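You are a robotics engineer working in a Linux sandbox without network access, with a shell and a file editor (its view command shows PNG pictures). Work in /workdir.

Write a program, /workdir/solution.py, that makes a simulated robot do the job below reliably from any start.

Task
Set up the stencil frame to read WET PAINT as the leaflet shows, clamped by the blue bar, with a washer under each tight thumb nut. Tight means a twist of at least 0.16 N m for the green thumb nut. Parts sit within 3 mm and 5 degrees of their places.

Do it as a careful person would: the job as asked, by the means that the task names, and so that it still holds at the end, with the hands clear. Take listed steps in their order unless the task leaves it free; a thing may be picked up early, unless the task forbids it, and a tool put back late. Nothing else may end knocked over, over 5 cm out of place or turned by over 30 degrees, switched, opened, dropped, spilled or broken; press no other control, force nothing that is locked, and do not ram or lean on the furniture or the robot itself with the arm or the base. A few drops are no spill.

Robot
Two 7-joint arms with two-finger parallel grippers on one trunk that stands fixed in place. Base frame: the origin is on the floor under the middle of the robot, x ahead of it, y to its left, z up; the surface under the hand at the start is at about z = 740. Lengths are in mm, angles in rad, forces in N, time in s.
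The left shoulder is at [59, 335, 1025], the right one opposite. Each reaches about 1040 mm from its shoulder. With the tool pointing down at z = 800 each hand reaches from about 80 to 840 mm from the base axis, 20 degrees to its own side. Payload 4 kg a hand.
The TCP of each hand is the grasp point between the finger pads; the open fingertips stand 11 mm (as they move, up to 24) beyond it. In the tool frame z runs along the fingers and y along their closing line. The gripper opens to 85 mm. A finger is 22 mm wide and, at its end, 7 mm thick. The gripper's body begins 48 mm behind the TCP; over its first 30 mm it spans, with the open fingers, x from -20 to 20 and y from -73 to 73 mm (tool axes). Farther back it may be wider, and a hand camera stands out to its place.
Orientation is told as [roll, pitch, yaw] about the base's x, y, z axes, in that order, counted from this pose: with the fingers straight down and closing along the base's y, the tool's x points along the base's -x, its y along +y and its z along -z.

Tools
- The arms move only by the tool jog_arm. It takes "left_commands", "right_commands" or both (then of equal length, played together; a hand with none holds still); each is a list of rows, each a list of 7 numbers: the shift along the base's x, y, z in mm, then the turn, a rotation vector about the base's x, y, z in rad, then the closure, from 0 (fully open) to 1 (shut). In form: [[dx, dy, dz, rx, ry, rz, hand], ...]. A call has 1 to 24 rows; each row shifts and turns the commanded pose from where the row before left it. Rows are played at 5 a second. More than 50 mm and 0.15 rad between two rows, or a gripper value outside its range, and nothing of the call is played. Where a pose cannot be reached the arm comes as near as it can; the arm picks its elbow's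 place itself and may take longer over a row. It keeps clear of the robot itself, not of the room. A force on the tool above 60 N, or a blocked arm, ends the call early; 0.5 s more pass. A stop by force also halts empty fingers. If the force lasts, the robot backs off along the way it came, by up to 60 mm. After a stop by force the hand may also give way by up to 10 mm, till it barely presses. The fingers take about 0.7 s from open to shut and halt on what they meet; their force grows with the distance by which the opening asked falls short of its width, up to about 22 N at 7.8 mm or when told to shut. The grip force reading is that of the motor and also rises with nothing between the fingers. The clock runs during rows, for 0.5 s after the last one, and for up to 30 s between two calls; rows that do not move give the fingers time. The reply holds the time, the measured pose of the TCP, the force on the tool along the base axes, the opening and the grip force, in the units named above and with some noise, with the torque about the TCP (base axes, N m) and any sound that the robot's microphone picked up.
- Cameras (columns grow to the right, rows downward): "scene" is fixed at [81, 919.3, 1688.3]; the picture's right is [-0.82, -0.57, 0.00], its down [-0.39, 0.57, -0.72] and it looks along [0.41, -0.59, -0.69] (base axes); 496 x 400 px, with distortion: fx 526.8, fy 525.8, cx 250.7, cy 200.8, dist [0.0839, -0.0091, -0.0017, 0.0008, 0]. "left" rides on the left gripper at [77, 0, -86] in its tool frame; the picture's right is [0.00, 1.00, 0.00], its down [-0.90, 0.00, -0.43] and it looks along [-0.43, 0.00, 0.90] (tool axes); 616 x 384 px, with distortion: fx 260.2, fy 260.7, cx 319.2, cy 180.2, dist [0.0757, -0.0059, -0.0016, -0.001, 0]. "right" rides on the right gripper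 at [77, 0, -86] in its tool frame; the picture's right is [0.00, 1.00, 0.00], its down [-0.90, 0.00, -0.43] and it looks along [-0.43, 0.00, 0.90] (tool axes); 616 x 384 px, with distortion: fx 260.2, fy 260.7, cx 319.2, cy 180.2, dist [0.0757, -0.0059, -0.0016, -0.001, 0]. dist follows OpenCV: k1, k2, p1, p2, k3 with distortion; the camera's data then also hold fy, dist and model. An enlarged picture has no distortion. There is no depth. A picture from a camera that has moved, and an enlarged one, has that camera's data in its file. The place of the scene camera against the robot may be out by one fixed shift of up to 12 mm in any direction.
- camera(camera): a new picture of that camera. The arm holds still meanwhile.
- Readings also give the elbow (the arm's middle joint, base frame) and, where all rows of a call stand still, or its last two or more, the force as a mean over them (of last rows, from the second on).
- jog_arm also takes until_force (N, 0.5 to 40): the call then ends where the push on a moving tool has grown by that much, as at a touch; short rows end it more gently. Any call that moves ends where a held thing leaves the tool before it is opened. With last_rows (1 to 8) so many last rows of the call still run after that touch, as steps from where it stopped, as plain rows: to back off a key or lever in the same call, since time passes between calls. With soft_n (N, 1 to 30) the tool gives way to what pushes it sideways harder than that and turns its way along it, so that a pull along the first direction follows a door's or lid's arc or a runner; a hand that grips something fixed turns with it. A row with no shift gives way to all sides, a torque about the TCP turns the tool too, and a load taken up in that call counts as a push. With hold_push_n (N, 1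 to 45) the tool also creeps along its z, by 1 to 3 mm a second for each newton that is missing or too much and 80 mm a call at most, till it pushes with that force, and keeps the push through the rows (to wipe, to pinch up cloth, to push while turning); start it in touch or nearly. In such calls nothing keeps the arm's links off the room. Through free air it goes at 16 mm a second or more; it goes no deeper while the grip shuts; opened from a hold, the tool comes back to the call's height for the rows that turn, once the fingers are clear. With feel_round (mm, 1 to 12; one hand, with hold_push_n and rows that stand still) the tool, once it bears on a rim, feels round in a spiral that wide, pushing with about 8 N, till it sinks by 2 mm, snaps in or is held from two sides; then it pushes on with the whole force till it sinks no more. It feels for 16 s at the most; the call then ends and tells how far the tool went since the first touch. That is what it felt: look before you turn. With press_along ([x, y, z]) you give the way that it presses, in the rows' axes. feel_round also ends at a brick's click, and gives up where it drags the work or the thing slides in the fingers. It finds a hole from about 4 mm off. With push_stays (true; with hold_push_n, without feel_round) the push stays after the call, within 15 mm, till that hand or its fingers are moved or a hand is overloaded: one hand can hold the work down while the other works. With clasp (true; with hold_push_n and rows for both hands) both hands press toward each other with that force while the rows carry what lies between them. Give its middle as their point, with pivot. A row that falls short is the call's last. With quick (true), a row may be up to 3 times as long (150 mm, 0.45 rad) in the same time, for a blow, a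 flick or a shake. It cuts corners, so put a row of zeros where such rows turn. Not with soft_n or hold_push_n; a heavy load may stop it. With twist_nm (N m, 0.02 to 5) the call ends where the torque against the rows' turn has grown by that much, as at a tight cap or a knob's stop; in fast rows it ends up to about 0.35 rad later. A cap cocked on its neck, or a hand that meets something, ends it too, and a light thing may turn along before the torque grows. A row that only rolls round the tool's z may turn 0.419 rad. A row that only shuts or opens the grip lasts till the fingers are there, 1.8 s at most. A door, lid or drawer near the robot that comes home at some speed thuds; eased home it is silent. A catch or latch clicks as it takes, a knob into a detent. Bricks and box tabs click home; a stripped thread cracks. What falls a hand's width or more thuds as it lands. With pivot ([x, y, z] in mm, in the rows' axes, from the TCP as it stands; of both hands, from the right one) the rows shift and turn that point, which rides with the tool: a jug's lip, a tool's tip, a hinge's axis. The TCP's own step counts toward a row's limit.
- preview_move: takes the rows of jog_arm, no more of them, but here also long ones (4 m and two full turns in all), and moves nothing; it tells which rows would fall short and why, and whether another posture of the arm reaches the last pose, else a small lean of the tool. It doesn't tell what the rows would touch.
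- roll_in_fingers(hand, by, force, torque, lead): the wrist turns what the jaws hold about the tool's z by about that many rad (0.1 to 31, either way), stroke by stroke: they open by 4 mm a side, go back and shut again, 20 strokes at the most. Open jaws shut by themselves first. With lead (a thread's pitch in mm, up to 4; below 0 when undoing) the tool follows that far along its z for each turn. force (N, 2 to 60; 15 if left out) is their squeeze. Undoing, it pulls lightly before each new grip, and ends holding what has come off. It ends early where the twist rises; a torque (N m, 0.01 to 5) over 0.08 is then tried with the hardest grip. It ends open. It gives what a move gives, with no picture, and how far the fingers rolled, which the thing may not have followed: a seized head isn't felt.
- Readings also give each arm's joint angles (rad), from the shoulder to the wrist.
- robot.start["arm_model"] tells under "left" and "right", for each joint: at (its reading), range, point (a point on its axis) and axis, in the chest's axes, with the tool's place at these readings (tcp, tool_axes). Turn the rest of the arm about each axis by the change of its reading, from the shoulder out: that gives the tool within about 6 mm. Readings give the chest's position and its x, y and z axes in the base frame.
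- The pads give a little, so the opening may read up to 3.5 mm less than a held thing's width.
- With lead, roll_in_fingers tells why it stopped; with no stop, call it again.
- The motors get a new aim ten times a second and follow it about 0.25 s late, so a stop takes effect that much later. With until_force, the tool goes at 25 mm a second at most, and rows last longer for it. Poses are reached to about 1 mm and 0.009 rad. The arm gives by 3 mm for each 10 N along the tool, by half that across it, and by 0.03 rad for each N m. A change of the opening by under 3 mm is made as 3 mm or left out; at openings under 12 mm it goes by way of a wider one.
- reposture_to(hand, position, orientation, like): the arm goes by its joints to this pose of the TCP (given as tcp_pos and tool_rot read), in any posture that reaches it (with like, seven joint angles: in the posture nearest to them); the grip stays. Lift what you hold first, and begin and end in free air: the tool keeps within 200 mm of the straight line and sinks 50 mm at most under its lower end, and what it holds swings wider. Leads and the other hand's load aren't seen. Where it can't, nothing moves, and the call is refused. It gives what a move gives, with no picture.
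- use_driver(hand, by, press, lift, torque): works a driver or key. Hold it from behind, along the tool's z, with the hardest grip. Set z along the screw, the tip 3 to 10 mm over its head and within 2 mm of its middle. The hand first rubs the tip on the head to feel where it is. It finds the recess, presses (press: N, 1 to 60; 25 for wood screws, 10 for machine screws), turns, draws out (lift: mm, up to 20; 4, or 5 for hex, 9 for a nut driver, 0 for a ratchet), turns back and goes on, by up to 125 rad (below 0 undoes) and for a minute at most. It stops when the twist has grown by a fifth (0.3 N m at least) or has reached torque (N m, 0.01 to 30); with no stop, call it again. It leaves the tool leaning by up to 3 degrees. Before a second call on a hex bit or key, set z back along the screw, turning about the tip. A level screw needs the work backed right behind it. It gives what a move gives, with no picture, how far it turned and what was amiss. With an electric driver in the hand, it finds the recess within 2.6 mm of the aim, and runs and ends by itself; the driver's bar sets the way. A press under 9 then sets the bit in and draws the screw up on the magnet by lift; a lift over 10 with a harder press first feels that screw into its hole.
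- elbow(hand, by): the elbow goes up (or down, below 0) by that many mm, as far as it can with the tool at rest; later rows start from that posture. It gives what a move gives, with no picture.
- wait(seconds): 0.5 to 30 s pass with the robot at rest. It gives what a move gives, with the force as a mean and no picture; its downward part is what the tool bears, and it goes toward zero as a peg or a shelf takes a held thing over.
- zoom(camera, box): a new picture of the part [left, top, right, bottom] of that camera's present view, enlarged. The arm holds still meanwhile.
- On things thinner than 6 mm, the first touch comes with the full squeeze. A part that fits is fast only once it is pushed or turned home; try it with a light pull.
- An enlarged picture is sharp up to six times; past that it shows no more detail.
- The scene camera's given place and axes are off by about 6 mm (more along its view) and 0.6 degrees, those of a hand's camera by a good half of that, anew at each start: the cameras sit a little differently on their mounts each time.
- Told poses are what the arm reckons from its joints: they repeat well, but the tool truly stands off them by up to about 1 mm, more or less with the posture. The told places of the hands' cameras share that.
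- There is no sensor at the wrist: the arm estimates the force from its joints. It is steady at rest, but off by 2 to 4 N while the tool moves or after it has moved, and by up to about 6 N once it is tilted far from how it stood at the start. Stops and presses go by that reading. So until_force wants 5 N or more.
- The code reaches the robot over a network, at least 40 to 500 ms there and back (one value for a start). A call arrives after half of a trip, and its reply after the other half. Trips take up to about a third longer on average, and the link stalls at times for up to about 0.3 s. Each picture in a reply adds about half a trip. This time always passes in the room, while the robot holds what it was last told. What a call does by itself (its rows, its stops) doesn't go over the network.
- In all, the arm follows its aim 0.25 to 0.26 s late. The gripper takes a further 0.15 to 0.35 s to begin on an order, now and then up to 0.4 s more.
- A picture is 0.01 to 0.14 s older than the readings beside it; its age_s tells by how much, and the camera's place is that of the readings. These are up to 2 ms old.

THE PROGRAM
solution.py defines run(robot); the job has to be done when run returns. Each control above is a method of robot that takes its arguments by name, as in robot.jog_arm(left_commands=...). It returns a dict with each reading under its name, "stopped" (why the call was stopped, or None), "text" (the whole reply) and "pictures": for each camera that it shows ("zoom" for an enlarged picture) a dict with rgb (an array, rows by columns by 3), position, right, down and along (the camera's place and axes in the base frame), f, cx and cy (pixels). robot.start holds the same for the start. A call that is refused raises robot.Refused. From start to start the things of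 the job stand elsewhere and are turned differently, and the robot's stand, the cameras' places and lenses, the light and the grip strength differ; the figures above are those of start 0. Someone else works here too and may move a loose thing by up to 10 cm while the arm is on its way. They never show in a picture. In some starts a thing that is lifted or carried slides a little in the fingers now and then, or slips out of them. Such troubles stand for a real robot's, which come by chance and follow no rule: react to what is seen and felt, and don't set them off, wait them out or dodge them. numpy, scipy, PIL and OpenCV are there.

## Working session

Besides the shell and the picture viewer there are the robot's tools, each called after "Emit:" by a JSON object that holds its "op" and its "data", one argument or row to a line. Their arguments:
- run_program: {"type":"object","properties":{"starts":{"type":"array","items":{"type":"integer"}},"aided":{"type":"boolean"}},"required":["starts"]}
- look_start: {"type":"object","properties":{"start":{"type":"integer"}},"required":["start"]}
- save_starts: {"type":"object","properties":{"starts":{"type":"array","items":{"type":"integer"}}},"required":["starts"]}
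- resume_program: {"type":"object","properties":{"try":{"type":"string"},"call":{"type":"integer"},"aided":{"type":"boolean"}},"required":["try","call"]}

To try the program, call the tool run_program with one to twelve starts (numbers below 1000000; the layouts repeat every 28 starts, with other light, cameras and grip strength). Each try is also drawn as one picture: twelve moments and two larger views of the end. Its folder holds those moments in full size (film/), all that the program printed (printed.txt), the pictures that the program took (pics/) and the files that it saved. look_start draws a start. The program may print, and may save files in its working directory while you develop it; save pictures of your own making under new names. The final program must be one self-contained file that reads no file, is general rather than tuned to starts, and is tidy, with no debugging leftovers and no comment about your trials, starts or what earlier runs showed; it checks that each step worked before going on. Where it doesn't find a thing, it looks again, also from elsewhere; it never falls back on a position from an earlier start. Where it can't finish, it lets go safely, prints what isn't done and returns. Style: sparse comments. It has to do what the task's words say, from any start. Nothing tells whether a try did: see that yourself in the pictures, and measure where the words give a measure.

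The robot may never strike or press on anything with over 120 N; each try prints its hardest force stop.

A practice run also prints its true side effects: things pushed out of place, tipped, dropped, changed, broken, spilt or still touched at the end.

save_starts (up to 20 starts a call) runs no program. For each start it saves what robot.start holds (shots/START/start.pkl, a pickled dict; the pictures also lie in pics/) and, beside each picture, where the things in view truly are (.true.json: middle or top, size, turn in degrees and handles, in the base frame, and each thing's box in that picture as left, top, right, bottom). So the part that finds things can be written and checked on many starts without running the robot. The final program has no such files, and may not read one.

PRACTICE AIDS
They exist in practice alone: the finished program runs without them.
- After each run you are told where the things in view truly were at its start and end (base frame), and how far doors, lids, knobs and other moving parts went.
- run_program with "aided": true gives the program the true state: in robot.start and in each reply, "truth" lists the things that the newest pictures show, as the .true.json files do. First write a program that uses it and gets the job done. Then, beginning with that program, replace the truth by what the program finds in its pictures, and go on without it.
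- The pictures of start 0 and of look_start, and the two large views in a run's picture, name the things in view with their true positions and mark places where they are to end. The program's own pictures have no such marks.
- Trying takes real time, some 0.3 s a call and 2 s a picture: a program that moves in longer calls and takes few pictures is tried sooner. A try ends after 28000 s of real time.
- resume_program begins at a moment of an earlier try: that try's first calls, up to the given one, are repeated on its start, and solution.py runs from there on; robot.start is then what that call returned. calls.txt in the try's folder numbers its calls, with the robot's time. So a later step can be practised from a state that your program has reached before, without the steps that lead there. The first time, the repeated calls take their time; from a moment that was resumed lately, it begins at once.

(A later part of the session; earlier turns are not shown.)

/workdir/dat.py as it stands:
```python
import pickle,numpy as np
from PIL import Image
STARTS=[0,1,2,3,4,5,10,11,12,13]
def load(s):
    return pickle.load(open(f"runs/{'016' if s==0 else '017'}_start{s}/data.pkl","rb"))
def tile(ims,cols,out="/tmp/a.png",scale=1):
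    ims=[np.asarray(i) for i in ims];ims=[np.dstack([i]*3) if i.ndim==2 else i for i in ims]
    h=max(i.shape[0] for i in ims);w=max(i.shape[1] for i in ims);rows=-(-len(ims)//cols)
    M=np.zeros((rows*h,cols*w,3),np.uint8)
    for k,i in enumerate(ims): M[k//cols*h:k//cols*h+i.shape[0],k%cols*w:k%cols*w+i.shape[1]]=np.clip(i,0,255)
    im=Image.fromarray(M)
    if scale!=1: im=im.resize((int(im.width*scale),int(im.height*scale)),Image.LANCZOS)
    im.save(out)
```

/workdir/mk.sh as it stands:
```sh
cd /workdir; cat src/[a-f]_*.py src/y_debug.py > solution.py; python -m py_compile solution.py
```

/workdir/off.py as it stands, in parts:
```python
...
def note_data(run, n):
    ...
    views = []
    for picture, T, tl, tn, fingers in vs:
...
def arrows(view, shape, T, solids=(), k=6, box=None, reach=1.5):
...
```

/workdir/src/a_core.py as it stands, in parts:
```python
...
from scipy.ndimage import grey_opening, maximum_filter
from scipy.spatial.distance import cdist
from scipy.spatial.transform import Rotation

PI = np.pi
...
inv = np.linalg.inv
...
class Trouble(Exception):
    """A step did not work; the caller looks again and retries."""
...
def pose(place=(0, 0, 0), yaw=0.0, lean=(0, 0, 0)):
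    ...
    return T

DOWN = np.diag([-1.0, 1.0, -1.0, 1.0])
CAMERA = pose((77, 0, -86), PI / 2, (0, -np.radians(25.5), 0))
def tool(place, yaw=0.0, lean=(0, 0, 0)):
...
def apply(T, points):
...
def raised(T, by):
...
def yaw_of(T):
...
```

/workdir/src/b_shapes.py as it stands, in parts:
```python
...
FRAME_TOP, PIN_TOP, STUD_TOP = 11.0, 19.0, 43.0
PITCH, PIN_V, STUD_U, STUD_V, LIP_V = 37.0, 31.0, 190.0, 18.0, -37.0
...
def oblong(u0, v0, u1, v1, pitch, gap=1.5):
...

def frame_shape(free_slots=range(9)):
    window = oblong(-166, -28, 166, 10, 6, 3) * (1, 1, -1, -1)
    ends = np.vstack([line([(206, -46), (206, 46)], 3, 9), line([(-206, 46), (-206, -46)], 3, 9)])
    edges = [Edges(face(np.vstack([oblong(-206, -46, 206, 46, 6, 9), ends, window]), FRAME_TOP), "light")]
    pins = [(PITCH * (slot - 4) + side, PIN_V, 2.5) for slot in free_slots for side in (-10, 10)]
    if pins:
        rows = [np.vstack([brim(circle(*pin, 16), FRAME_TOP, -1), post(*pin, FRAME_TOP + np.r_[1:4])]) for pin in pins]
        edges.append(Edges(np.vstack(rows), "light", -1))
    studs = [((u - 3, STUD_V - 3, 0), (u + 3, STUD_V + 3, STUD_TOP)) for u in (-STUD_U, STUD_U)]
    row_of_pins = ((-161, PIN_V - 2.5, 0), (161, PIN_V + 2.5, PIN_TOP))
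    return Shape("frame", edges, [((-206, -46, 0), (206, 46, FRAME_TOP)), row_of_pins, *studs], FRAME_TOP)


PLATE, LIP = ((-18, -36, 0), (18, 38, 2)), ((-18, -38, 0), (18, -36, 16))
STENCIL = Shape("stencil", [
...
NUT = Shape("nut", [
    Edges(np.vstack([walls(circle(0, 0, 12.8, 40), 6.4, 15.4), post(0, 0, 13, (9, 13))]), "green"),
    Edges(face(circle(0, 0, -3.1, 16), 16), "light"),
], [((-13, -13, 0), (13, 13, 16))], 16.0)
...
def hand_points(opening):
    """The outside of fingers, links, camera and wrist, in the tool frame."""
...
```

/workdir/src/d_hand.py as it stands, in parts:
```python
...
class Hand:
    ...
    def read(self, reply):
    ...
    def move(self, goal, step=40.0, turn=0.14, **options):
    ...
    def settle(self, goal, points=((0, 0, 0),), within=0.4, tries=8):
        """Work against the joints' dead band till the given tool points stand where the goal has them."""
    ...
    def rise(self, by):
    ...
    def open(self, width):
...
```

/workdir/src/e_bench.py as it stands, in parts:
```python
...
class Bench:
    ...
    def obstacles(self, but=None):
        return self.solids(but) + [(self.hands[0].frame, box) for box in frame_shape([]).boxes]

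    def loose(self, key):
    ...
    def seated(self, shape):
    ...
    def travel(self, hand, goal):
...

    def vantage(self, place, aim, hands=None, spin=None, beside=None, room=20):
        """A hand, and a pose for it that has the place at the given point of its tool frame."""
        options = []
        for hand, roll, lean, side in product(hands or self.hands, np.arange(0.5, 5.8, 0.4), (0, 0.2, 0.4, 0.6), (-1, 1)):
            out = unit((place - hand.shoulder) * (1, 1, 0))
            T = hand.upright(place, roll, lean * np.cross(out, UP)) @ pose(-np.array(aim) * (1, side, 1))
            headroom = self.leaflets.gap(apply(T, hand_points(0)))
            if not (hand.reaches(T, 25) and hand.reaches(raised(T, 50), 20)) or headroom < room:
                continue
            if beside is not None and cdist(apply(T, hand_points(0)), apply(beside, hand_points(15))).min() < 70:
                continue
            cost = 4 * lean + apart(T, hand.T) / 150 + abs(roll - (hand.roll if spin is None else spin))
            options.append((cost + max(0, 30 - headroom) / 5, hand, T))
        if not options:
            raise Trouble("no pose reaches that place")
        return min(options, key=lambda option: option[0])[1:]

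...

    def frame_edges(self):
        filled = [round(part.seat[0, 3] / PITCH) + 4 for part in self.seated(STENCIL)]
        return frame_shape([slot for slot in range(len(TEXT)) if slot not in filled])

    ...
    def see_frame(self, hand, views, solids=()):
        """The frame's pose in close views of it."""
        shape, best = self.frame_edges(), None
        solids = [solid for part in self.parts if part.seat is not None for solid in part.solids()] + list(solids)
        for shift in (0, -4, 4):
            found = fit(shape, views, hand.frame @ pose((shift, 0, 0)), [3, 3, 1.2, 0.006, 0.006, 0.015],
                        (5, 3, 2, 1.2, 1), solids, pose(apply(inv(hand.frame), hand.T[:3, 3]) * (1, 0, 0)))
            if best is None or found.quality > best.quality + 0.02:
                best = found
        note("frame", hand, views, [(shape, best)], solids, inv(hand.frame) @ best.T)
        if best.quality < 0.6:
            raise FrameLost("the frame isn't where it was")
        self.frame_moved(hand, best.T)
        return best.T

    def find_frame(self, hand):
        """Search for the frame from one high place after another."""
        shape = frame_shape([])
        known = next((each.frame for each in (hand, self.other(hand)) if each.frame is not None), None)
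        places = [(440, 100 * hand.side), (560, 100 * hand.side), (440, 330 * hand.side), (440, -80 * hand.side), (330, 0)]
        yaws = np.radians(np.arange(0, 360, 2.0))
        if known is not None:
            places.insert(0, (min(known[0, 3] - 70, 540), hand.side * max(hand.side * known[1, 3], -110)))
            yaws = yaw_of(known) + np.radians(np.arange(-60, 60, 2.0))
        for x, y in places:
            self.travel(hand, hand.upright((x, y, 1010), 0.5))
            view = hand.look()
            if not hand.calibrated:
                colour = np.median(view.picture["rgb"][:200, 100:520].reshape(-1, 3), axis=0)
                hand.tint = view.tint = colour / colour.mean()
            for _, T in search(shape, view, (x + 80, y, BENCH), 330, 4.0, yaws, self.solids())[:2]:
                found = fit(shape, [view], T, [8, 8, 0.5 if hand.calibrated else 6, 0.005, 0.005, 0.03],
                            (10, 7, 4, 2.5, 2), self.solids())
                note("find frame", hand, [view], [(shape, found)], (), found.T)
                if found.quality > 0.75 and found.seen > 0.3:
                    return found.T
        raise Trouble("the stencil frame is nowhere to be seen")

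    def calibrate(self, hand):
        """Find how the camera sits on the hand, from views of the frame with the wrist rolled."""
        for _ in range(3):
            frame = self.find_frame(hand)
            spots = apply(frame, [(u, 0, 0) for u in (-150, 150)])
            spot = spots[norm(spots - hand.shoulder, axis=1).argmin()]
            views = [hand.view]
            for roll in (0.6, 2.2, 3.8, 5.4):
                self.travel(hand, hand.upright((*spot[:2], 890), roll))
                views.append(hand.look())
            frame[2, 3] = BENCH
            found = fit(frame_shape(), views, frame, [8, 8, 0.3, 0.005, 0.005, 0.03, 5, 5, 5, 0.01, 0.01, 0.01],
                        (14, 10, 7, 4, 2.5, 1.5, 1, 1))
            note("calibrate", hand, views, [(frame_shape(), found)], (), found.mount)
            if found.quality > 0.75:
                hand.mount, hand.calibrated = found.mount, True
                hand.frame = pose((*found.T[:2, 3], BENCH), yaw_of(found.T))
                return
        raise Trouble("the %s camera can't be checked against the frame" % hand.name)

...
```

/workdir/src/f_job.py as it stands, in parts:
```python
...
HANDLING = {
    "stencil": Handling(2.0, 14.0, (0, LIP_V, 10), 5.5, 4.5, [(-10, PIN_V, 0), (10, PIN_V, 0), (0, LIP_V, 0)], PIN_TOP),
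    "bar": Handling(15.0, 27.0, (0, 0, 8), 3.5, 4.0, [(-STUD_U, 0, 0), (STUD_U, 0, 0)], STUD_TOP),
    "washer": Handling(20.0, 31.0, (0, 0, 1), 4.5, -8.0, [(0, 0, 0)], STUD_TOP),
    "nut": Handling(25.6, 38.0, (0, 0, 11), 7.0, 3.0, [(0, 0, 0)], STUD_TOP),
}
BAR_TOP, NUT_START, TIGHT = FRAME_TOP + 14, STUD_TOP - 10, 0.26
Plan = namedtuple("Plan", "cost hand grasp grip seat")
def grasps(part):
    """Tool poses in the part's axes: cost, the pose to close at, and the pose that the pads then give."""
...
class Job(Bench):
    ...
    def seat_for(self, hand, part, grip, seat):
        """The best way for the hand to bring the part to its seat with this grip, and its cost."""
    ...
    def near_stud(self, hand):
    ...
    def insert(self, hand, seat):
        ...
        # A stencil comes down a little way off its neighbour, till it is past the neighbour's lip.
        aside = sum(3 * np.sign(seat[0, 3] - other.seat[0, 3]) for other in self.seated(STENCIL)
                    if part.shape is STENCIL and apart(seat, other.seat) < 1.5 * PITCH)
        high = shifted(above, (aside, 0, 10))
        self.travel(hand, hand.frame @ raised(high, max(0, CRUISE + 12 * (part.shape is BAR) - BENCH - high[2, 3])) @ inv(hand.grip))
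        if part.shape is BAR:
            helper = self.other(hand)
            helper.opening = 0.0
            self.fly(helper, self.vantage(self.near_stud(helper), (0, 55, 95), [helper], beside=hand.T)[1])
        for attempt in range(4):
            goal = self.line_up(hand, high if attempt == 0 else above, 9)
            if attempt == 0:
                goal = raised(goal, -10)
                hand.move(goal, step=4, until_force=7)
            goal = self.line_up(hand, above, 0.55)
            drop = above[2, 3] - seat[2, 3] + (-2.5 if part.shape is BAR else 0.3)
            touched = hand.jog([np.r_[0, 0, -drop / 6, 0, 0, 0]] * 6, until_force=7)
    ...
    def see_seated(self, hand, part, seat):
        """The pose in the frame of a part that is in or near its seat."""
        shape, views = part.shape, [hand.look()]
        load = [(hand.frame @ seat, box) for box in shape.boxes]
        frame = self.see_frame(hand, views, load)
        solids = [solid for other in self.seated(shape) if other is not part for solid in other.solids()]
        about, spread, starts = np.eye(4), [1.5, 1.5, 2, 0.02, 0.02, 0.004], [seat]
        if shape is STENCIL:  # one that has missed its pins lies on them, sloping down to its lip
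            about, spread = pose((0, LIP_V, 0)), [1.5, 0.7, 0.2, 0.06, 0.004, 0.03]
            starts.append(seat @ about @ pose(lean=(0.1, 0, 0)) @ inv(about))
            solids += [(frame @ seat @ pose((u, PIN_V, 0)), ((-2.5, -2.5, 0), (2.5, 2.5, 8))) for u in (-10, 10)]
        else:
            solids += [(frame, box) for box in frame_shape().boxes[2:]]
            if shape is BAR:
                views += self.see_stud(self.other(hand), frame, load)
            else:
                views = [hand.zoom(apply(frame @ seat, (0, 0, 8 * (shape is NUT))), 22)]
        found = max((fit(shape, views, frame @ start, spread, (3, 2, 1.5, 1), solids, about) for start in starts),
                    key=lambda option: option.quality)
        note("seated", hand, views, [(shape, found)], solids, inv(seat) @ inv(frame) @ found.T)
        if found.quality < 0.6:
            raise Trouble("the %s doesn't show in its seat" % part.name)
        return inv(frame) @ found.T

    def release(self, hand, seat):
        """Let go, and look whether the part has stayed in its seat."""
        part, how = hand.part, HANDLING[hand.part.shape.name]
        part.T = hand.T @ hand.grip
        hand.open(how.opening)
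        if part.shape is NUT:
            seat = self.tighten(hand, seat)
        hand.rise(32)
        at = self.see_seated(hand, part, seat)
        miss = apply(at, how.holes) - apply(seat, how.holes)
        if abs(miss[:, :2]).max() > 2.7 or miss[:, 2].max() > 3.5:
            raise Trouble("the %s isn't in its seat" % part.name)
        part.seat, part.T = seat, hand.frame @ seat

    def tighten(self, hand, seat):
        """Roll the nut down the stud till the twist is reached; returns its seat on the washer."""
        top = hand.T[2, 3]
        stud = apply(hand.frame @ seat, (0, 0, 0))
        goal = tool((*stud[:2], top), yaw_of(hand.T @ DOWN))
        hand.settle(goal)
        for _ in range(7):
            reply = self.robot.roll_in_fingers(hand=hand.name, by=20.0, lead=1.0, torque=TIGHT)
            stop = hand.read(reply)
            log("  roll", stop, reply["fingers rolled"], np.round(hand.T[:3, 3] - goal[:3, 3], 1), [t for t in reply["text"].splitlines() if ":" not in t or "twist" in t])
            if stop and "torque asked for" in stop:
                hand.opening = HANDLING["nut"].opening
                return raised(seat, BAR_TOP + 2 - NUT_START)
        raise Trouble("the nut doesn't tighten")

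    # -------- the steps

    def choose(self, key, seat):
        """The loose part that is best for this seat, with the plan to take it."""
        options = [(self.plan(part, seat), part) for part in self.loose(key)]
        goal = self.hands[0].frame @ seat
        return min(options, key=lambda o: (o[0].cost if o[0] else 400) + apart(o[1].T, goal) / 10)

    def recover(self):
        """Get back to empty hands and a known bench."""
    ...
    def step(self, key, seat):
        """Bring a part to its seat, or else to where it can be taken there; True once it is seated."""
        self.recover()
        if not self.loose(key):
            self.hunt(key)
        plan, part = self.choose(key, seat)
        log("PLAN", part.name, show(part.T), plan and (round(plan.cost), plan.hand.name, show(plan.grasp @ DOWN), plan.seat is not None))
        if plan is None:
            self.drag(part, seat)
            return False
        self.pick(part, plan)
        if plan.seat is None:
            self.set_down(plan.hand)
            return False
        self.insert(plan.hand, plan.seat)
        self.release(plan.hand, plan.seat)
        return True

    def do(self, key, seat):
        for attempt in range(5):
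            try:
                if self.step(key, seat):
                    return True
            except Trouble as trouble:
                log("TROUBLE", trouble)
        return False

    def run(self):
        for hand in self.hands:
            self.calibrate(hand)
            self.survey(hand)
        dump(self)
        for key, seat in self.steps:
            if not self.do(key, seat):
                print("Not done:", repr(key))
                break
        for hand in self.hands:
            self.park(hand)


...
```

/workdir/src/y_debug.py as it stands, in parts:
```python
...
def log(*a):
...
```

```bash
cd /workdir && grep -n "DRAG" -A8 runs/027_start1/printed.txt | cut -c1-170 | head -24; awk '/PLAN bar/{p=1} p' runs/027_start1/printed.txt | cut -c1-190 | head -90
```

```text
93:DRAG (np.float64(27.13772169465462), array([-43.30127019,  25.        ,   0.        ])) left (755.4 501.5 764.9 | 2.66 -11.15 87.90)
94-  #67 examine 0.87 l stencil q0.97 s1.00 (760.6 502.9 739.4 | -0.15 0.13 53.42)
95-  touch -0.04535643451333726 3.420526275297414
96-  end -0.04535643451333726 0.7280109889280518
97-  #68 examine 0.75 l stencil q0.99 s1.00 (720.5 527.2 739.2 | -0.01 -0.39 53.03)
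98-PLAN P stencil (720.5 527.2 739.2 | -0.01 -0.39 53.03) (-2, 'left', '(0.0 -37.0 28.8 | 0.00 0.00 180.00)', True)
99-  #69 examine 0.83 l stencil q0.98 s0.95 (720.2 526.3 739.7 | 0.24 -0.09 53.08)
100-  pick (0.2 0.4 -1.1 | 0.04 0.04 0.16)
101-  #70 frame l frame q1.00 s0.30 (-0.1 -0.2 -0.1 | 0.09 -0.03 0.07)
PLAN bar (396.8 197.3 739.9 | 0.00 -0.04 98.55) (-6, 'left', '(0.0 0.0 28.8 | 0.00 0.00 0.00)', True)
  #126 confirm l bar q1.00 s0.64 (397.0 197.3 740.1 | -0.26 -0.08 98.57)
  pick (0.1 -0.2 -0.2 | 0.07 -0.04 -0.26)
  #127 frame l frame q1.00 s0.16 (-0.2 0.2 0.0 | -0.00 0.15 0.04)
  #128 frame r frame q0.96 s0.16 (1.8 -0.3 -2.8 | -0.06 0.08 -0.04)
  #129 grip l bar q0.76 s0.29 (1.6 0.6 -4.4 | -0.09 0.11 0.15)
  miss [[0.54, 2.64, 12.37], [0.52, -0.32, 14.75]]
  #130 frame l frame q0.98 s0.13 (-0.0 0.3 -0.0 | 0.00 0.10 0.04)
  #131 frame r frame q1.00 s0.12 (-0.9 -0.4 -0.0 | -0.02 0.00 -0.03)
  #132 grip l bar q0.85 s0.29 (-2.5 -0.3 3.7 | -0.04 -0.26 -0.19)
  miss [[0.66, -0.01, -4.1], [0.66, -1.06, -3.24]]
  #133 frame l frame q1.00 s0.12 (0.0 0.2 0.2 | -0.00 0.12 0.03)
  #134 frame r frame q0.96 s0.14 (0.9 -0.2 -3.0 | 0.01 0.07 0.00)
  #135 grip l bar q0.76 s0.29 (1.8 0.2 -2.2 | -0.00 -0.16 0.09)
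  miss [[-1.01, 1.01, 0.96], [-1.02, -0.61, 3.0]]
  #136 frame l frame q1.00 s0.13 (0.0 0.5 0.3 | -0.01 0.14 -0.01)
  #137 frame r frame q1.00 s0.12 (-0.9 -0.5 -0.1 | 0.00 -0.00 -0.04)
  #138 grip l bar q0.85 s0.29 (-2.1 -0.1 2.0 | -0.02 0.40 -0.12)
  miss [[1.07, 0.5, -1.25], [1.06, -0.01, -3.21]]
  #139 frame l frame q1.00 s0.11 (0.0 0.3 0.2 | -0.01 0.06 0.00)
  #140 frame r frame q0.96 s0.14 (0.9 -0.2 -3.1 | 0.00 0.07 0.03)
  #141 grip l bar q0.78 s0.29 (1.9 0.1 -1.3 | -0.00 -0.65 0.11)
  miss [[-1.08, 0.62, -1.28], [-1.11, 0.14, 3.05]]
  #142 frame l frame q1.00 s0.13 (-0.0 0.1 -0.0 | 0.00 0.08 -0.01)
  #143 frame r frame q1.00 s0.12 (-1.0 -0.2 0.2 | -0.03 0.02 -0.02)
  #144 grip l bar q0.84 s0.29 (-1.9 -0.1 1.6 | -0.02 0.48 -0.07)
  miss [[1.13, -0.32, 0.44], [1.12, -0.17, -3.01]]
TROUBLE the bar won't line up
PLAN bar (475.0 190.0 740.0 | -0.00 0.00 -89.14) (-8, 'left', '(0.0 0.0 28.8 | 0.00 0.00 0.00)', True)
  #145 confirm l bar q0.96 s0.70 (476.0 190.0 739.9 | 0.39 0.03 -88.90)
  pick (-0.4 0.0 -0.3 | 0.20 -0.16 0.08)
  #146 frame l frame q1.00 s0.16 (-0.7 0.6 0.0 | -0.00 0.19 0.02)
  #147 frame r frame q0.96 s0.16 (1.9 -0.2 -3.6 | 0.08 0.04 0.01)
  #148 grip l bar q0.77 s0.29 (2.7 0.0 -5.8 | -0.06 0.48 -0.26)
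  miss [[-2.64, -1.8, 15.46], [-2.66, 0.4, 12.89]]
  #149 frame l frame q1.00 s0.13 (0.0 -0.2 0.2 | -0.01 0.17 -0.02)
  #150 frame r frame q1.00 s0.13 (-1.1 -0.0 0.0 | -0.08 0.02 -0.01)
  #151 grip l bar q0.81 s0.30 (-2.5 0.4 4.5 | -0.03 -0.25 0.19)
  miss [[0.97, 0.68, -6.27], [0.94, 1.11, -1.92]]
  #152 frame l frame q1.00 s0.13 (0.0 0.1 0.1 | -0.00 0.14 0.05)
  #153 frame r frame q0.95 s0.14 (0.9 0.1 -2.9 | 0.02 0.04 -0.02)
  #154 grip l bar q0.76 s0.29 (1.8 0.1 -2.3 | -0.02 -0.47 0.12)
  miss [[-0.88, 0.95, 2.06], [-0.89, -0.13, 3.15]]
  #155 frame l frame q1.00 s0.13 (0.0 0.0 0.1 | -0.00 0.17 -0.02)
  #156 frame r frame q1.00 s0.12 (-0.9 -0.2 0.2 | -0.05 0.02 -0.00)
  #157 grip l bar q0.85 s0.29 (-1.6 -0.3 2.7 | -0.03 0.04 -0.09)
  miss [[0.49, -0.87, -2.81], [0.48, -0.81, -1.69]]
  #158 frame l frame q1.00 s0.13 (0.0 0.1 0.2 | -0.00 0.15 0.02)
  #159 frame r frame q0.94 s0.14 (1.0 0.1 -3.4 | 0.06 0.04 0.01)
  #160 grip l bar q0.75 s0.29 (1.6 0.6 -3.3 | -0.06 0.30 0.05)
  miss [[-0.58, 0.81, 4.44], [-0.59, 0.92, 1.74]]
  #161 frame l frame q1.00 s0.13 (0.0 -0.1 0.1 | -0.00 0.17 -0.03)
  #162 frame r frame q1.00 s0.12 (-1.0 -0.0 0.0 | -0.07 0.02 -0.01)
  #163 grip l bar q0.84 s0.29 (-1.5 -0.6 3.1 | -0.01 -0.30 -0.05)
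  miss [[1.04, -0.91, -4.25], [1.04, -1.12, -3.08]]
TROUBLE the bar won't line up
PLAN bar (475.0 190.0 740.0 | 0.00 0.00 -89.13) (-8, 'left', '(0.0 0.0 28.8 | 0.00 0.00 0.00)', True)
  #164 confirm l bar q0.97 s0.69 (474.9 190.0 739.8 | 0.62 0.00 -89.28)
  pick (-0.4 -0.1 -0.0 | 0.01 0.01 -0.07)
  #165 frame l frame q1.00 s0.16 (-1.0 -0.1 0.1 | -0.01 0.21 -0.01)
  #166 frame r frame q0.96 s0.16 (1.8 0.0 -3.5 | 0.04 0.04 0.05)
  #167 grip l bar q0.76 s0.29 (3.0 0.6 -5.4 | -0.09 -0.15 0.08)
  miss [[-2.07, 0.97, 12.13], [-2.08, -0.39, 15.02]]
  #168 frame l frame q1.00 s0.13 (0.0 0.0 0.1 | -0.00 0.12 -0.01)
  #169 frame r frame q1.00 s0.12 (-1.0 -0.1 0.0 | -0.07 0.02 -0.05)
  #170 grip l bar q0.85 s0.29 (-2.6 -0.3 4.2 | -0.02 -0.19 -0.18)
  miss [[1.19, 0.22, -5.98], [1.19, -0.48, -3.94]]
  #171 frame l frame q1.00 s0.13 (0.0 0.0 0.2 | -0.01 0.14 0.04)
  #172 frame r frame q0.91 s0.14 (0.9 0.0 -3.0 | 0.07 0.02 0.01)
  #173 grip l bar q0.74 s0.29 (2.0 0.3 -3.0 | -0.04 -0.05 0.14)
  miss [[-1.15, 0.73, 3.25], [-1.15, -0.69, 3.06]]
  #174 frame l frame q1.00 s0.13 (0.0 0.2 0.2 | -0.00 0.11 -0.02)
  #175 frame r frame q1.00 s0.12 (-0.9 -0.3 0.2 | -0.03 0.02 0.02)
  #176 grip l bar q0.86 s0.29 (-1.8 -0.2 2.8 | -0.01 0.21 -0.07)
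  miss [[0.58, 0.67, -2.76], [0.58, -0.24, -2.75]]
  #177 frame l frame q1.00 s0.10 (0.0 0.2 0.3 | -0.01 0.06 -0.02)
  #178 frame r frame q0.92 s0.14 (1.0 -0.0 -3.0 | 0.06 0.02 0.04)
  #179 grip l bar q0.77 s0.29 (1.9 0.1 -2.4 | -0.01 -0.29 0.14)
  miss [[-0.82, 1.19, 1.48], [-0.83, -0.54, 3.23]]
  #180 frame l frame q1.00 s0.13 (0.0 -0.2 0.6 | -0.02 0.14 0.02)
  #181 frame r frame q1.00 s0.13 (-0.0 0.3 -3.1 | 0.04 0.03 -0.02)
  #182 grip l bar q0.74 s0.29 (-0.7 0.2 -0.4 | -0.04 0.19 -0.06)
  miss [[-0.6, -0.08, 0.81], [-0.6, 0.47, -0.49]]
  #183 frame l frame q0.97 s0.11 (0.0 0.1 0.7 | -0.02 0.11 -0.05)
  #184 frame r frame q1.00 s0.16 (-1.0 -0.2 1.0 | -0.03 0.24 0.03)
  #185 grip l bar q0.76 s0.30 (-1.5 -0.4 5.2 | -0.01 -0.44 -0.12)
  down False [[0.88, -0.86, -2.23], [0.87, -0.3, -0.65]]
  #186 frame l frame q0.93 s0.09 (0.0 0.1 0.0 | -0.00 0.00 -0.01)
  #187 frame r frame q0.81 s0.23 (0.0 -0.2 1.3 | -0.03 0.28 0.03)
  #188 seated l bar q0.87 s0.31 (0.7 -0.7 -1.6 | 1.03 -0.34 0.01)
```

```bash
cd /workdir && python - <<'EOF'
import cv2, numpy as np
ims = [cv2.imread("runs/027_start1/n%03d.jpg" % n) for n in (132, 135, 185, 188)]
cv2.imwrite("/tmp/a.png", np.vstack(ims))
EOF
```

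```text
(no output)
```

View /tmp/a.png

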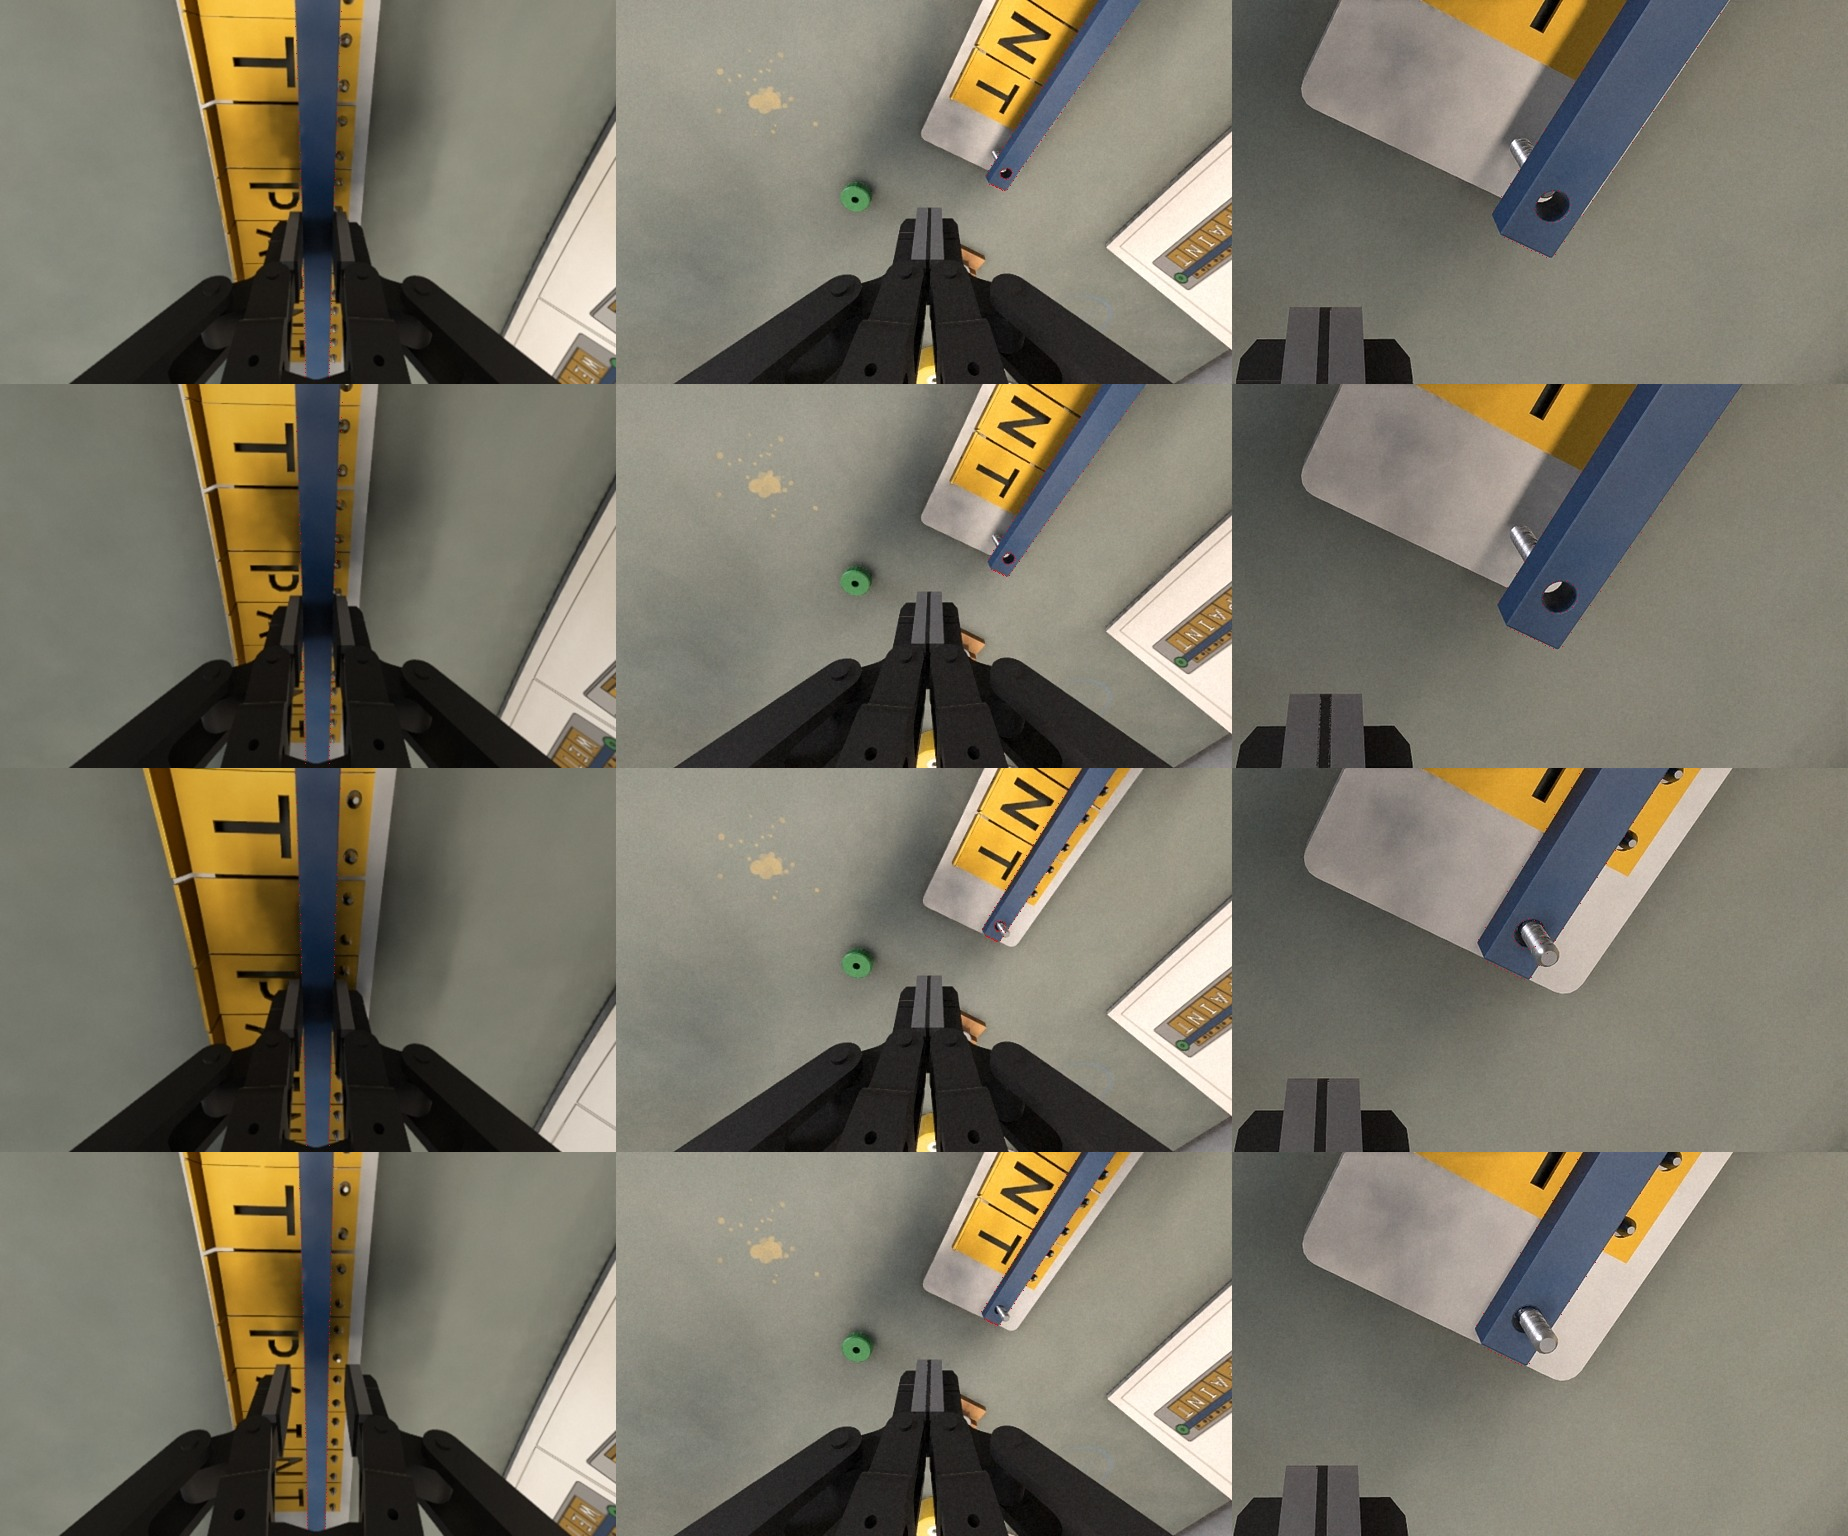

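```bash
cd /workdir && awk '/PLAN washer/{p=1} p' runs/027_start1/printed.txt | grep -v "frame [lr]" | cut -c1-260 | head -48; cat > t1.py <<'EOF'
from off import *
ims=[]
for n in (134, 137):
    views, items, solids = note_data("027_start1", n)
    sh = frame_shape([])
    ims.append(np.hstack([arrows(views[0], sh, items[0][1], solids, k=3, box=(270,0,480,200), reach=2.5)[:576], cv2.resize(arrows(views[1], sh, items[0][1], solids, k=2, reach=2.5), (924, 576), interpolation=cv2.INTER_AREA)]))
cv2.imwrite("/tmp/a.png", np.vstack(ims)[..., ::-1])
EOF
python t1.py
```

```text
PLAN washer (652.6 508.3 756.0 | 0.06 0.04 58.83) (5, 'left', '(0.0 0.0 20.6 | 0.00 0.00 -90.00)', True)
  #189 examine 0.76 l rest q0.95 s1.00 (652.9 508.8 740.9 | -0.31 -0.31 58.68)
  pick (0.6 -0.4 0.0 | -0.15 -0.13 0.30)
  #191 grip l washer q1.00 s0.79 (-1.3 0.2 1.9 | 0.02 -0.66 0.00)
  miss [[-1.84, 1.42, -1.74]]
  #193 grip l washer q1.00 s0.79 (-0.1 0.1 0.2 | 0.02 0.15 0.00)
  miss [[-0.78, 0.24, 0.41]]
  #195 grip l washer q1.00 s0.79 (-0.0 -0.0 0.0 | 0.02 -0.14 0.01)
  miss [[-0.49, 0.18, -0.21]]
  #197 grip l washer q0.98 s0.76 (-0.5 -0.2 -0.4 | 0.01 3.60 0.00)
  down False [[-0.35, 0.25, -0.0]]
  #199 seated l washer q1.00 s0.50 (0.0 -2.4 -5.8 | -0.02 0.28 -0.00)
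PLAN washer (633.0 -81.7 755.9 | -0.01 0.08 -94.00) (6, 'right', '(0.0 0.0 20.6 | 0.00 0.00 -90.00)', True)
  #200 examine 0.80 r rest q0.96 s0.96 (632.3 -83.9 740.6 | 0.09 0.40 -94.14)
  pick (0.7 0.2 0.4 | -0.09 -0.11 -0.16)
  #202 grip r washer q1.00 s0.76 (-0.5 -0.0 0.5 | -0.02 0.71 0.00)
  miss [[-0.31, 0.05, -0.54]]
  #204 grip r washer q1.00 s0.76 (0.2 -0.0 -0.1 | -0.02 0.11 0.01)
  miss [[-0.22, -0.08, 0.18]]
  #206 grip r washer q0.98 s0.76 (-0.0 0.1 -0.7 | -0.01 3.85 0.01)
  down False [[-0.46, -0.12, 0.7]]
  #208 seated r washer q1.00 s0.50 (-0.2 -1.7 -3.9 | 0.99 -1.31 0.00)
PLAN nut (592.6 571.3 740.4 | 0.04 -0.14 -1.41) (5, 'left', '(0.0 0.0 27.8 | 0.00 0.00 -60.00)', True)
  #209 examine 0.94 l nut q1.00 s1.00 (592.9 572.5 741.1 | 0.02 0.04 -0.07)
  pick (-0.3 0.1 -0.2 | 0.00 -0.11 0.07)
  #211 grip l nut q1.00 s0.72 (-0.5 0.1 0.6 | -0.02 1.09 0.01)
  miss [[0.25, -0.99, -1.65]]
  #213 grip l nut q1.00 s0.72 (-0.0 0.1 -0.0 | -0.02 0.08 0.01)
  miss [[-0.0, 0.02, -0.3]]
  #215 grip l nut q1.00 s0.72 (-0.0 0.0 0.1 | -0.01 0.47 0.00)
  down False [[0.48, 0.02, -0.07]]
  roll None 14.312 [ 0.2 -0.3 -1.8] []
  roll None 15.708 [-0.4  0.3 -4.4] []
  roll the twist at the wrist rose to the torque asked for 14.591 [-0.8  0.8 -6.2] ['stopped: the twist at the wrist rose to the torque asked for']
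  #217 seated l nut q1.00 s0.67 (-0.3 0.4 -0.8 | 0.71 0.18 0.01)
PLAN nut (507.1 -50.1 740.4 | -0.01 -0.06 0.41) (5, 'right', '(0.0 0.0 27.8 | 0.00 0.00 120.00)', True)
  #218 examine 0.95 r nut q1.00 s1.00 (508.0 -53.0 741.2 | -0.02 0.01 -1.20)
  pick (0.4 -0.0 -0.1 | -0.23 -0.00 0.32)
  #220 grip r nut q1.00 s0.73 (-0.4 -0.1 1.1 | 0.01 0.67 -0.00)
  miss [[-1.25, -0.71, -2.67]]
  #222 grip r nut q1.00 s0.73 (-0.0 0.1 0.0 | 0.01 -0.23 -0.00)
  miss [[0.6, 0.32, 1.62]]
  #224 grip r nut q1.00 s0.73 (-0.1 -0.0 0.0 | 0.01 -0.20 -0.00)
  miss [[0.36, 0.19, 0.41]]
  #226 grip r nut q1.00 s0.73 (0.1 -0.0 0.1 | 0.01 0.14 -0.00)
  down True [[-0.25, 0.51, 10.04]]
  #228 grip r nut q1.00 s0.73 (0.1 0.0 -0.1 | 0.01 -0.06 -0.00)
  miss [[0.39, -0.21, 0.53]]
```

View /tmp/a.png

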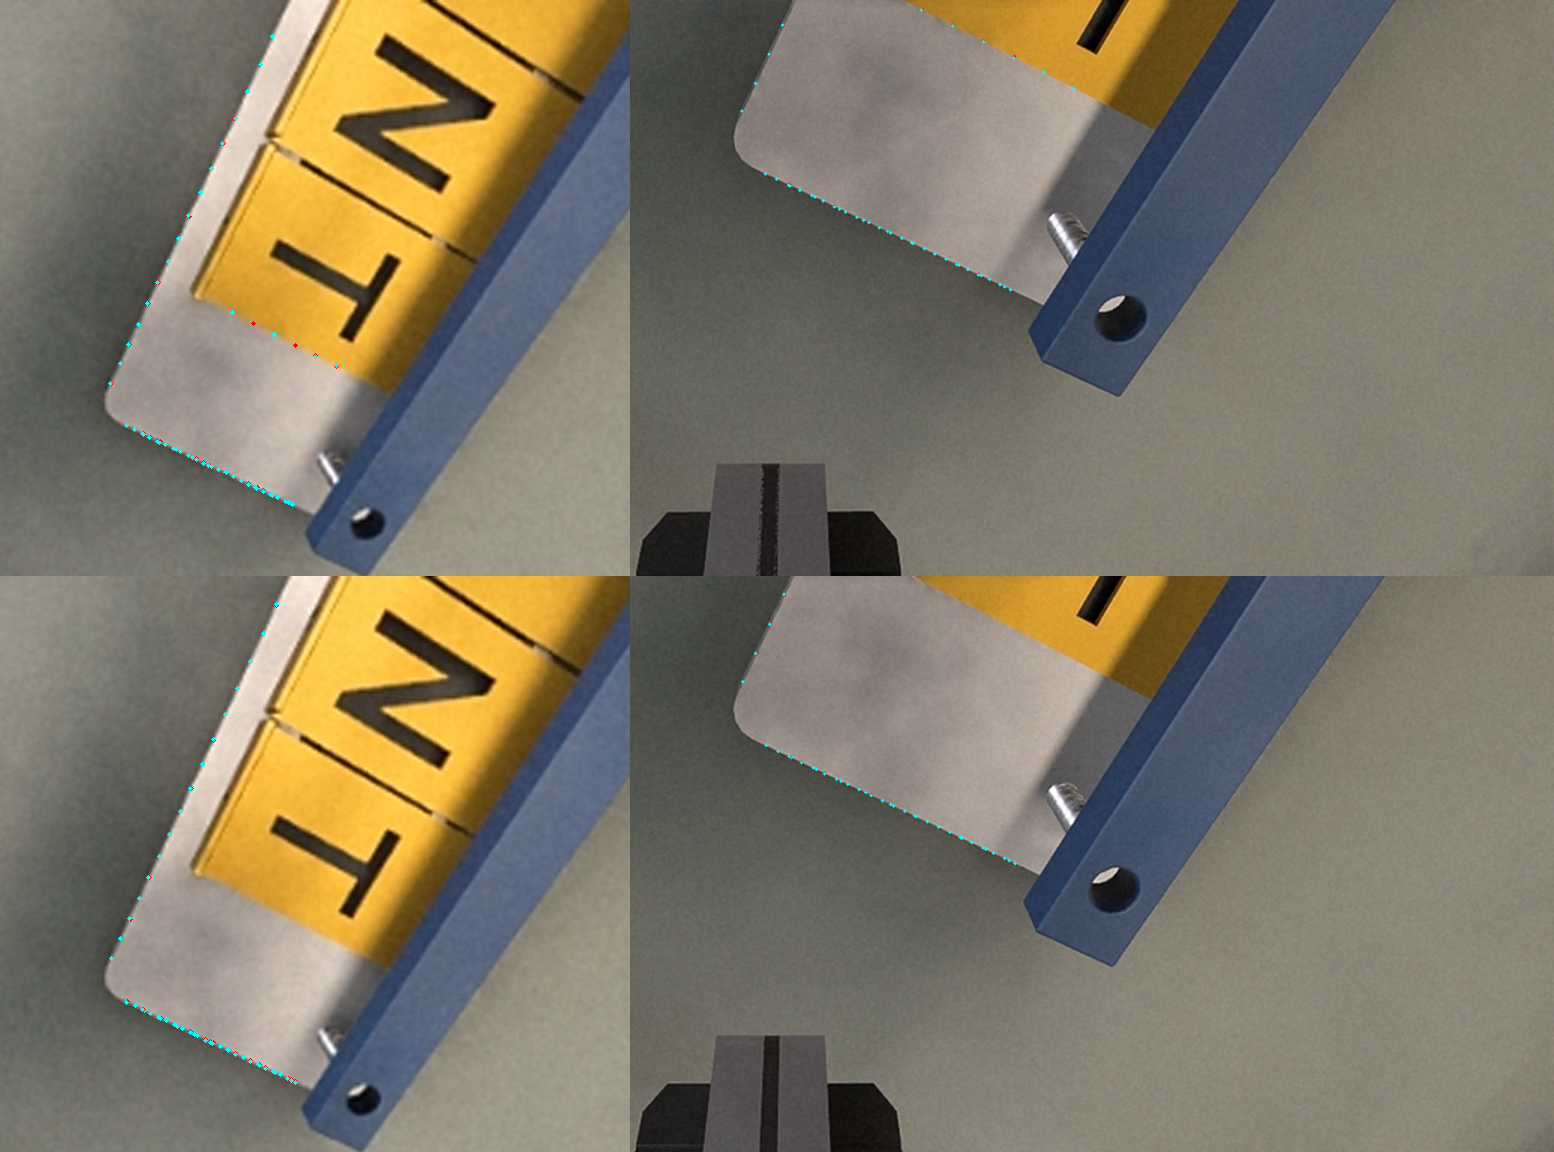

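```bash
cd /workdir && python - <<'EOF'
def rep(a, b):
    global s
    assert s.count(a) == 1, a
    s = s.replace(a, b)
s = open("src/b_shapes.py").read()
rep('''def frame_shape(free_slots=range(9)):
    window = oblong(-166, -28, 166, 10, 6, 3) * (1, 1, -1, -1)
''', '''def frame_shape(free_slots=range(9), with_pins=True):
    window = oblong(-166, -28, 166, 10, 6, 3) * (1, 1, -1, -1)
    window = window[np.isin(np.round(window[:, 0] / PITCH) + 4, free_slots)]
''')
rep("    if pins:\n", "    if pins and with_pins:\n")
rep('''PLATE, LIP =''', '''FRAME = frame_shape()
PLATE, LIP =''')
open("src/b_shapes.py", "w").write(s)

s = open("src/e_bench.py").read()
rep("frame_shape([]).boxes]", "FRAME.boxes]")
rep('''    def frame_edges(self):
''', '''    def frame_edges(self, with_pins=True):
''')
rep("if slot not in filled])", "if slot not in filled], with_pins)")
rep("        shape = frame_shape([])\n", "        shape = self.frame_edges(with_pins=False)\n")
rep("[3, 3, 1.2, 0.006, 0.006, 0.015]", "[3, 3, 0.6, 0.005, 0.005, 0.015]")
s = s.replace("frame_shape()", "FRAME")
rep("def vantage(self, place, aim, hands=None, spin=None, beside=None, room=20):", "def vantage(self, place, aim, hands=None, spin=None, across=(0, 0, 0), room=20):")
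rep('''        """A hand, and a pose for it that has the place at the given point of its tool frame."""''',
    '''        """A hand, and a pose for it that has the place at the given point of its tool frame.
        Given across, the line of sight is to be square to that direction."""''')
rep('''        for hand, roll, lean, side in product(hands or self.hands, np.arange(0.5, 5.8, 0.4), (0, 0.2, 0.4, 0.6), (-1, 1)):''',
    '''        for hand, roll, lean in product(hands or self.hands, np.arange(0.5, 5.8, 0.2), (0, 0.2, 0.4, 0.6)):''')
rep("pose(-np.array(aim) * (1, side, 1))", "pose(-np.array(aim))")
rep('''            if beside is not None and cdist(apply(T, hand_points(0)), apply(beside, hand_points(15))).min() < 70:
                continue
''', '')
rep('''            options.append((cost + max(0, 30 - headroom) / 5, hand, T))''', '''            cost += max(0, 30 - headroom) / 5 + abs(((T @ CAMERA)[:3, 3] - place) @ across) / 3
            options.append((cost, hand, T))''')
open("src/e_bench.py", "w").write(s)
s = open("src/a_core.py").read()
rep("from scipy.spatial.distance import cdist\n", "")
open("src/a_core.py", "w").write(s)

s = open("src/f_job.py").read()
s = s.replace("frame_shape()", "FRAME")
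rep("self.vantage(self.near_stud(helper), (0, 55, 95), [helper], beside=hand.T)[1])", "self.vantage(self.near_stud(helper), (22, 0, 80), [helper], across=hand.frame[:3, 0])[1])")
rep('''        about, spread, starts = np.eye(4), [1.5, 1.5, 2, 0.02, 0.02, 0.004], [seat]
''', '''        about, starts = np.eye(4), [seat]
        spread = {"bar": [1, 1, 1, 0.004, 0.02, 0.004], "washer": [1.5, 1.5, 0.2, 0.01, 0.01, 0.001]}.get(
            shape.name, [0.1, 0.1, 3, 0.01, 0.01, 0.001])
''')
rep('''            seat = self.tighten(hand, seat)
''', '''            self.roll(hand, seat, 2 * PI * RUN_DOWN)
            seat = raised(seat, -RUN_DOWN)
''')
rep("BAR_TOP, NUT_START, TIGHT = FRAME_TOP + 14, STUD_TOP - 10, 0.26", '''BAR_TOP, NUT_START = FRAME_TOP + 14, STUD_TOP - 10
NUT_SEAT = BAR_TOP + 2
RUN_DOWN = NUT_START - NUT_SEAT - 1  # a nut that bears alone levers the bar's other end up
SNUG, TIGHT = 0.1, 0.26''')
old = s[s.index("    def tighten(self"):s.index("    # -------- the steps")]
rep(old, '''    # -------- the nuts

    def roll(self, hand, seat, by, torque=TIGHT):
        """Turn the nut between the open fingers down its stud; True if it has reached the torque."""
        stud = apply(hand.frame @ seat, (0, 0, 0))
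        for _ in range(8):
            hand.settle(tool((*stud[:2], hand.T[2, 3]), yaw_of(hand.T @ DOWN)), within=0.6, tries=4)
            reply = self.robot.roll_in_fingers(hand=hand.name, by=float(min(by, 31)), lead=1.0, torque=torque)
            stop, by = hand.read(reply), by - reply["fingers rolled"]
            log("  roll", stop, reply["fingers rolled"], np.round(hand.T[:3, 3] - stud, 1), hand.width, reply[hand.name + "_ft_torque"])
            if stop and "torque asked for" in stop:
                return True
            if by < 0.5:
                break
        return False

    def tighten(self, nut, torque):
        how = HANDLING["nut"]
        grip = inv(grasps(nut)[0][2])
        options = [(*self.seat_for(hand, nut, grip, nut.seat), hand) for hand in self.hands]
        _, seat, hand = min(options, key=lambda o: np.inf if o[1] is None else o[0] - o[2].side * nut.T[1, 3] / 50)
        if seat is None:
            raise Trouble("the nut is out of reach")
        hand.opening = how.opening
        self.travel(hand, raised(hand.frame @ seat @ inv(grip), 32))
        at = self.see_seated(hand, nut, seat)
        goal = hand.frame @ raised(seat, np.clip(at[2, 3], NUT_SEAT, NUT_START) - seat[2, 3]) @ inv(grip)
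        hand.settle(raised(goal, 24), within=0.7, tries=4)
        if hand.move(goal, step=6, until_force=8) and hand.T[2, 3] > goal[2, 3] + 2.5:
            raise Trouble("the fingers came down on the nut")
        reached = self.roll(hand, seat, 2 * PI * (at[2, 3] - NUT_SEAT + 3), torque)
        hand.rise(32)
        nut.seat = raised(seat, NUT_SEAT - seat[2, 3])
        if not reached or self.see_seated(hand, nut, nut.seat)[2, 3] > NUT_SEAT + 1.8:
            raise Trouble("the nut isn't down tight")
        return True

''')
rep('''    def do(self, key, seat):
        for attempt in range(5):
            try:
                if self.step(key, seat):
''', '''    def do(self, step, *details):
        for attempt in range(5):
            try:
                self.recover()
                if step(*details):
''')
rep('''        self.recover()
        if not self.loose(key):''', '''        if not self.loose(key):''')
rep('''            if not self.do(key, seat):
                print("Not done:", repr(key))
                break
''', '''            if not self.do(self.step, key, seat):
                print("Not done:", repr(key))
                break
        else:
            first, second = self.seated(NUT)
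            for nut, torque in ((second, SNUG), (first, TIGHT), (second, TIGHT), (first, TIGHT)):
                self.do(self.tighten, nut, torque)
        self.do(lambda: True)
''')
open("src/f_job.py", "w").write(s)
EOF
sh mk.sh
```

```text
(no output)
```

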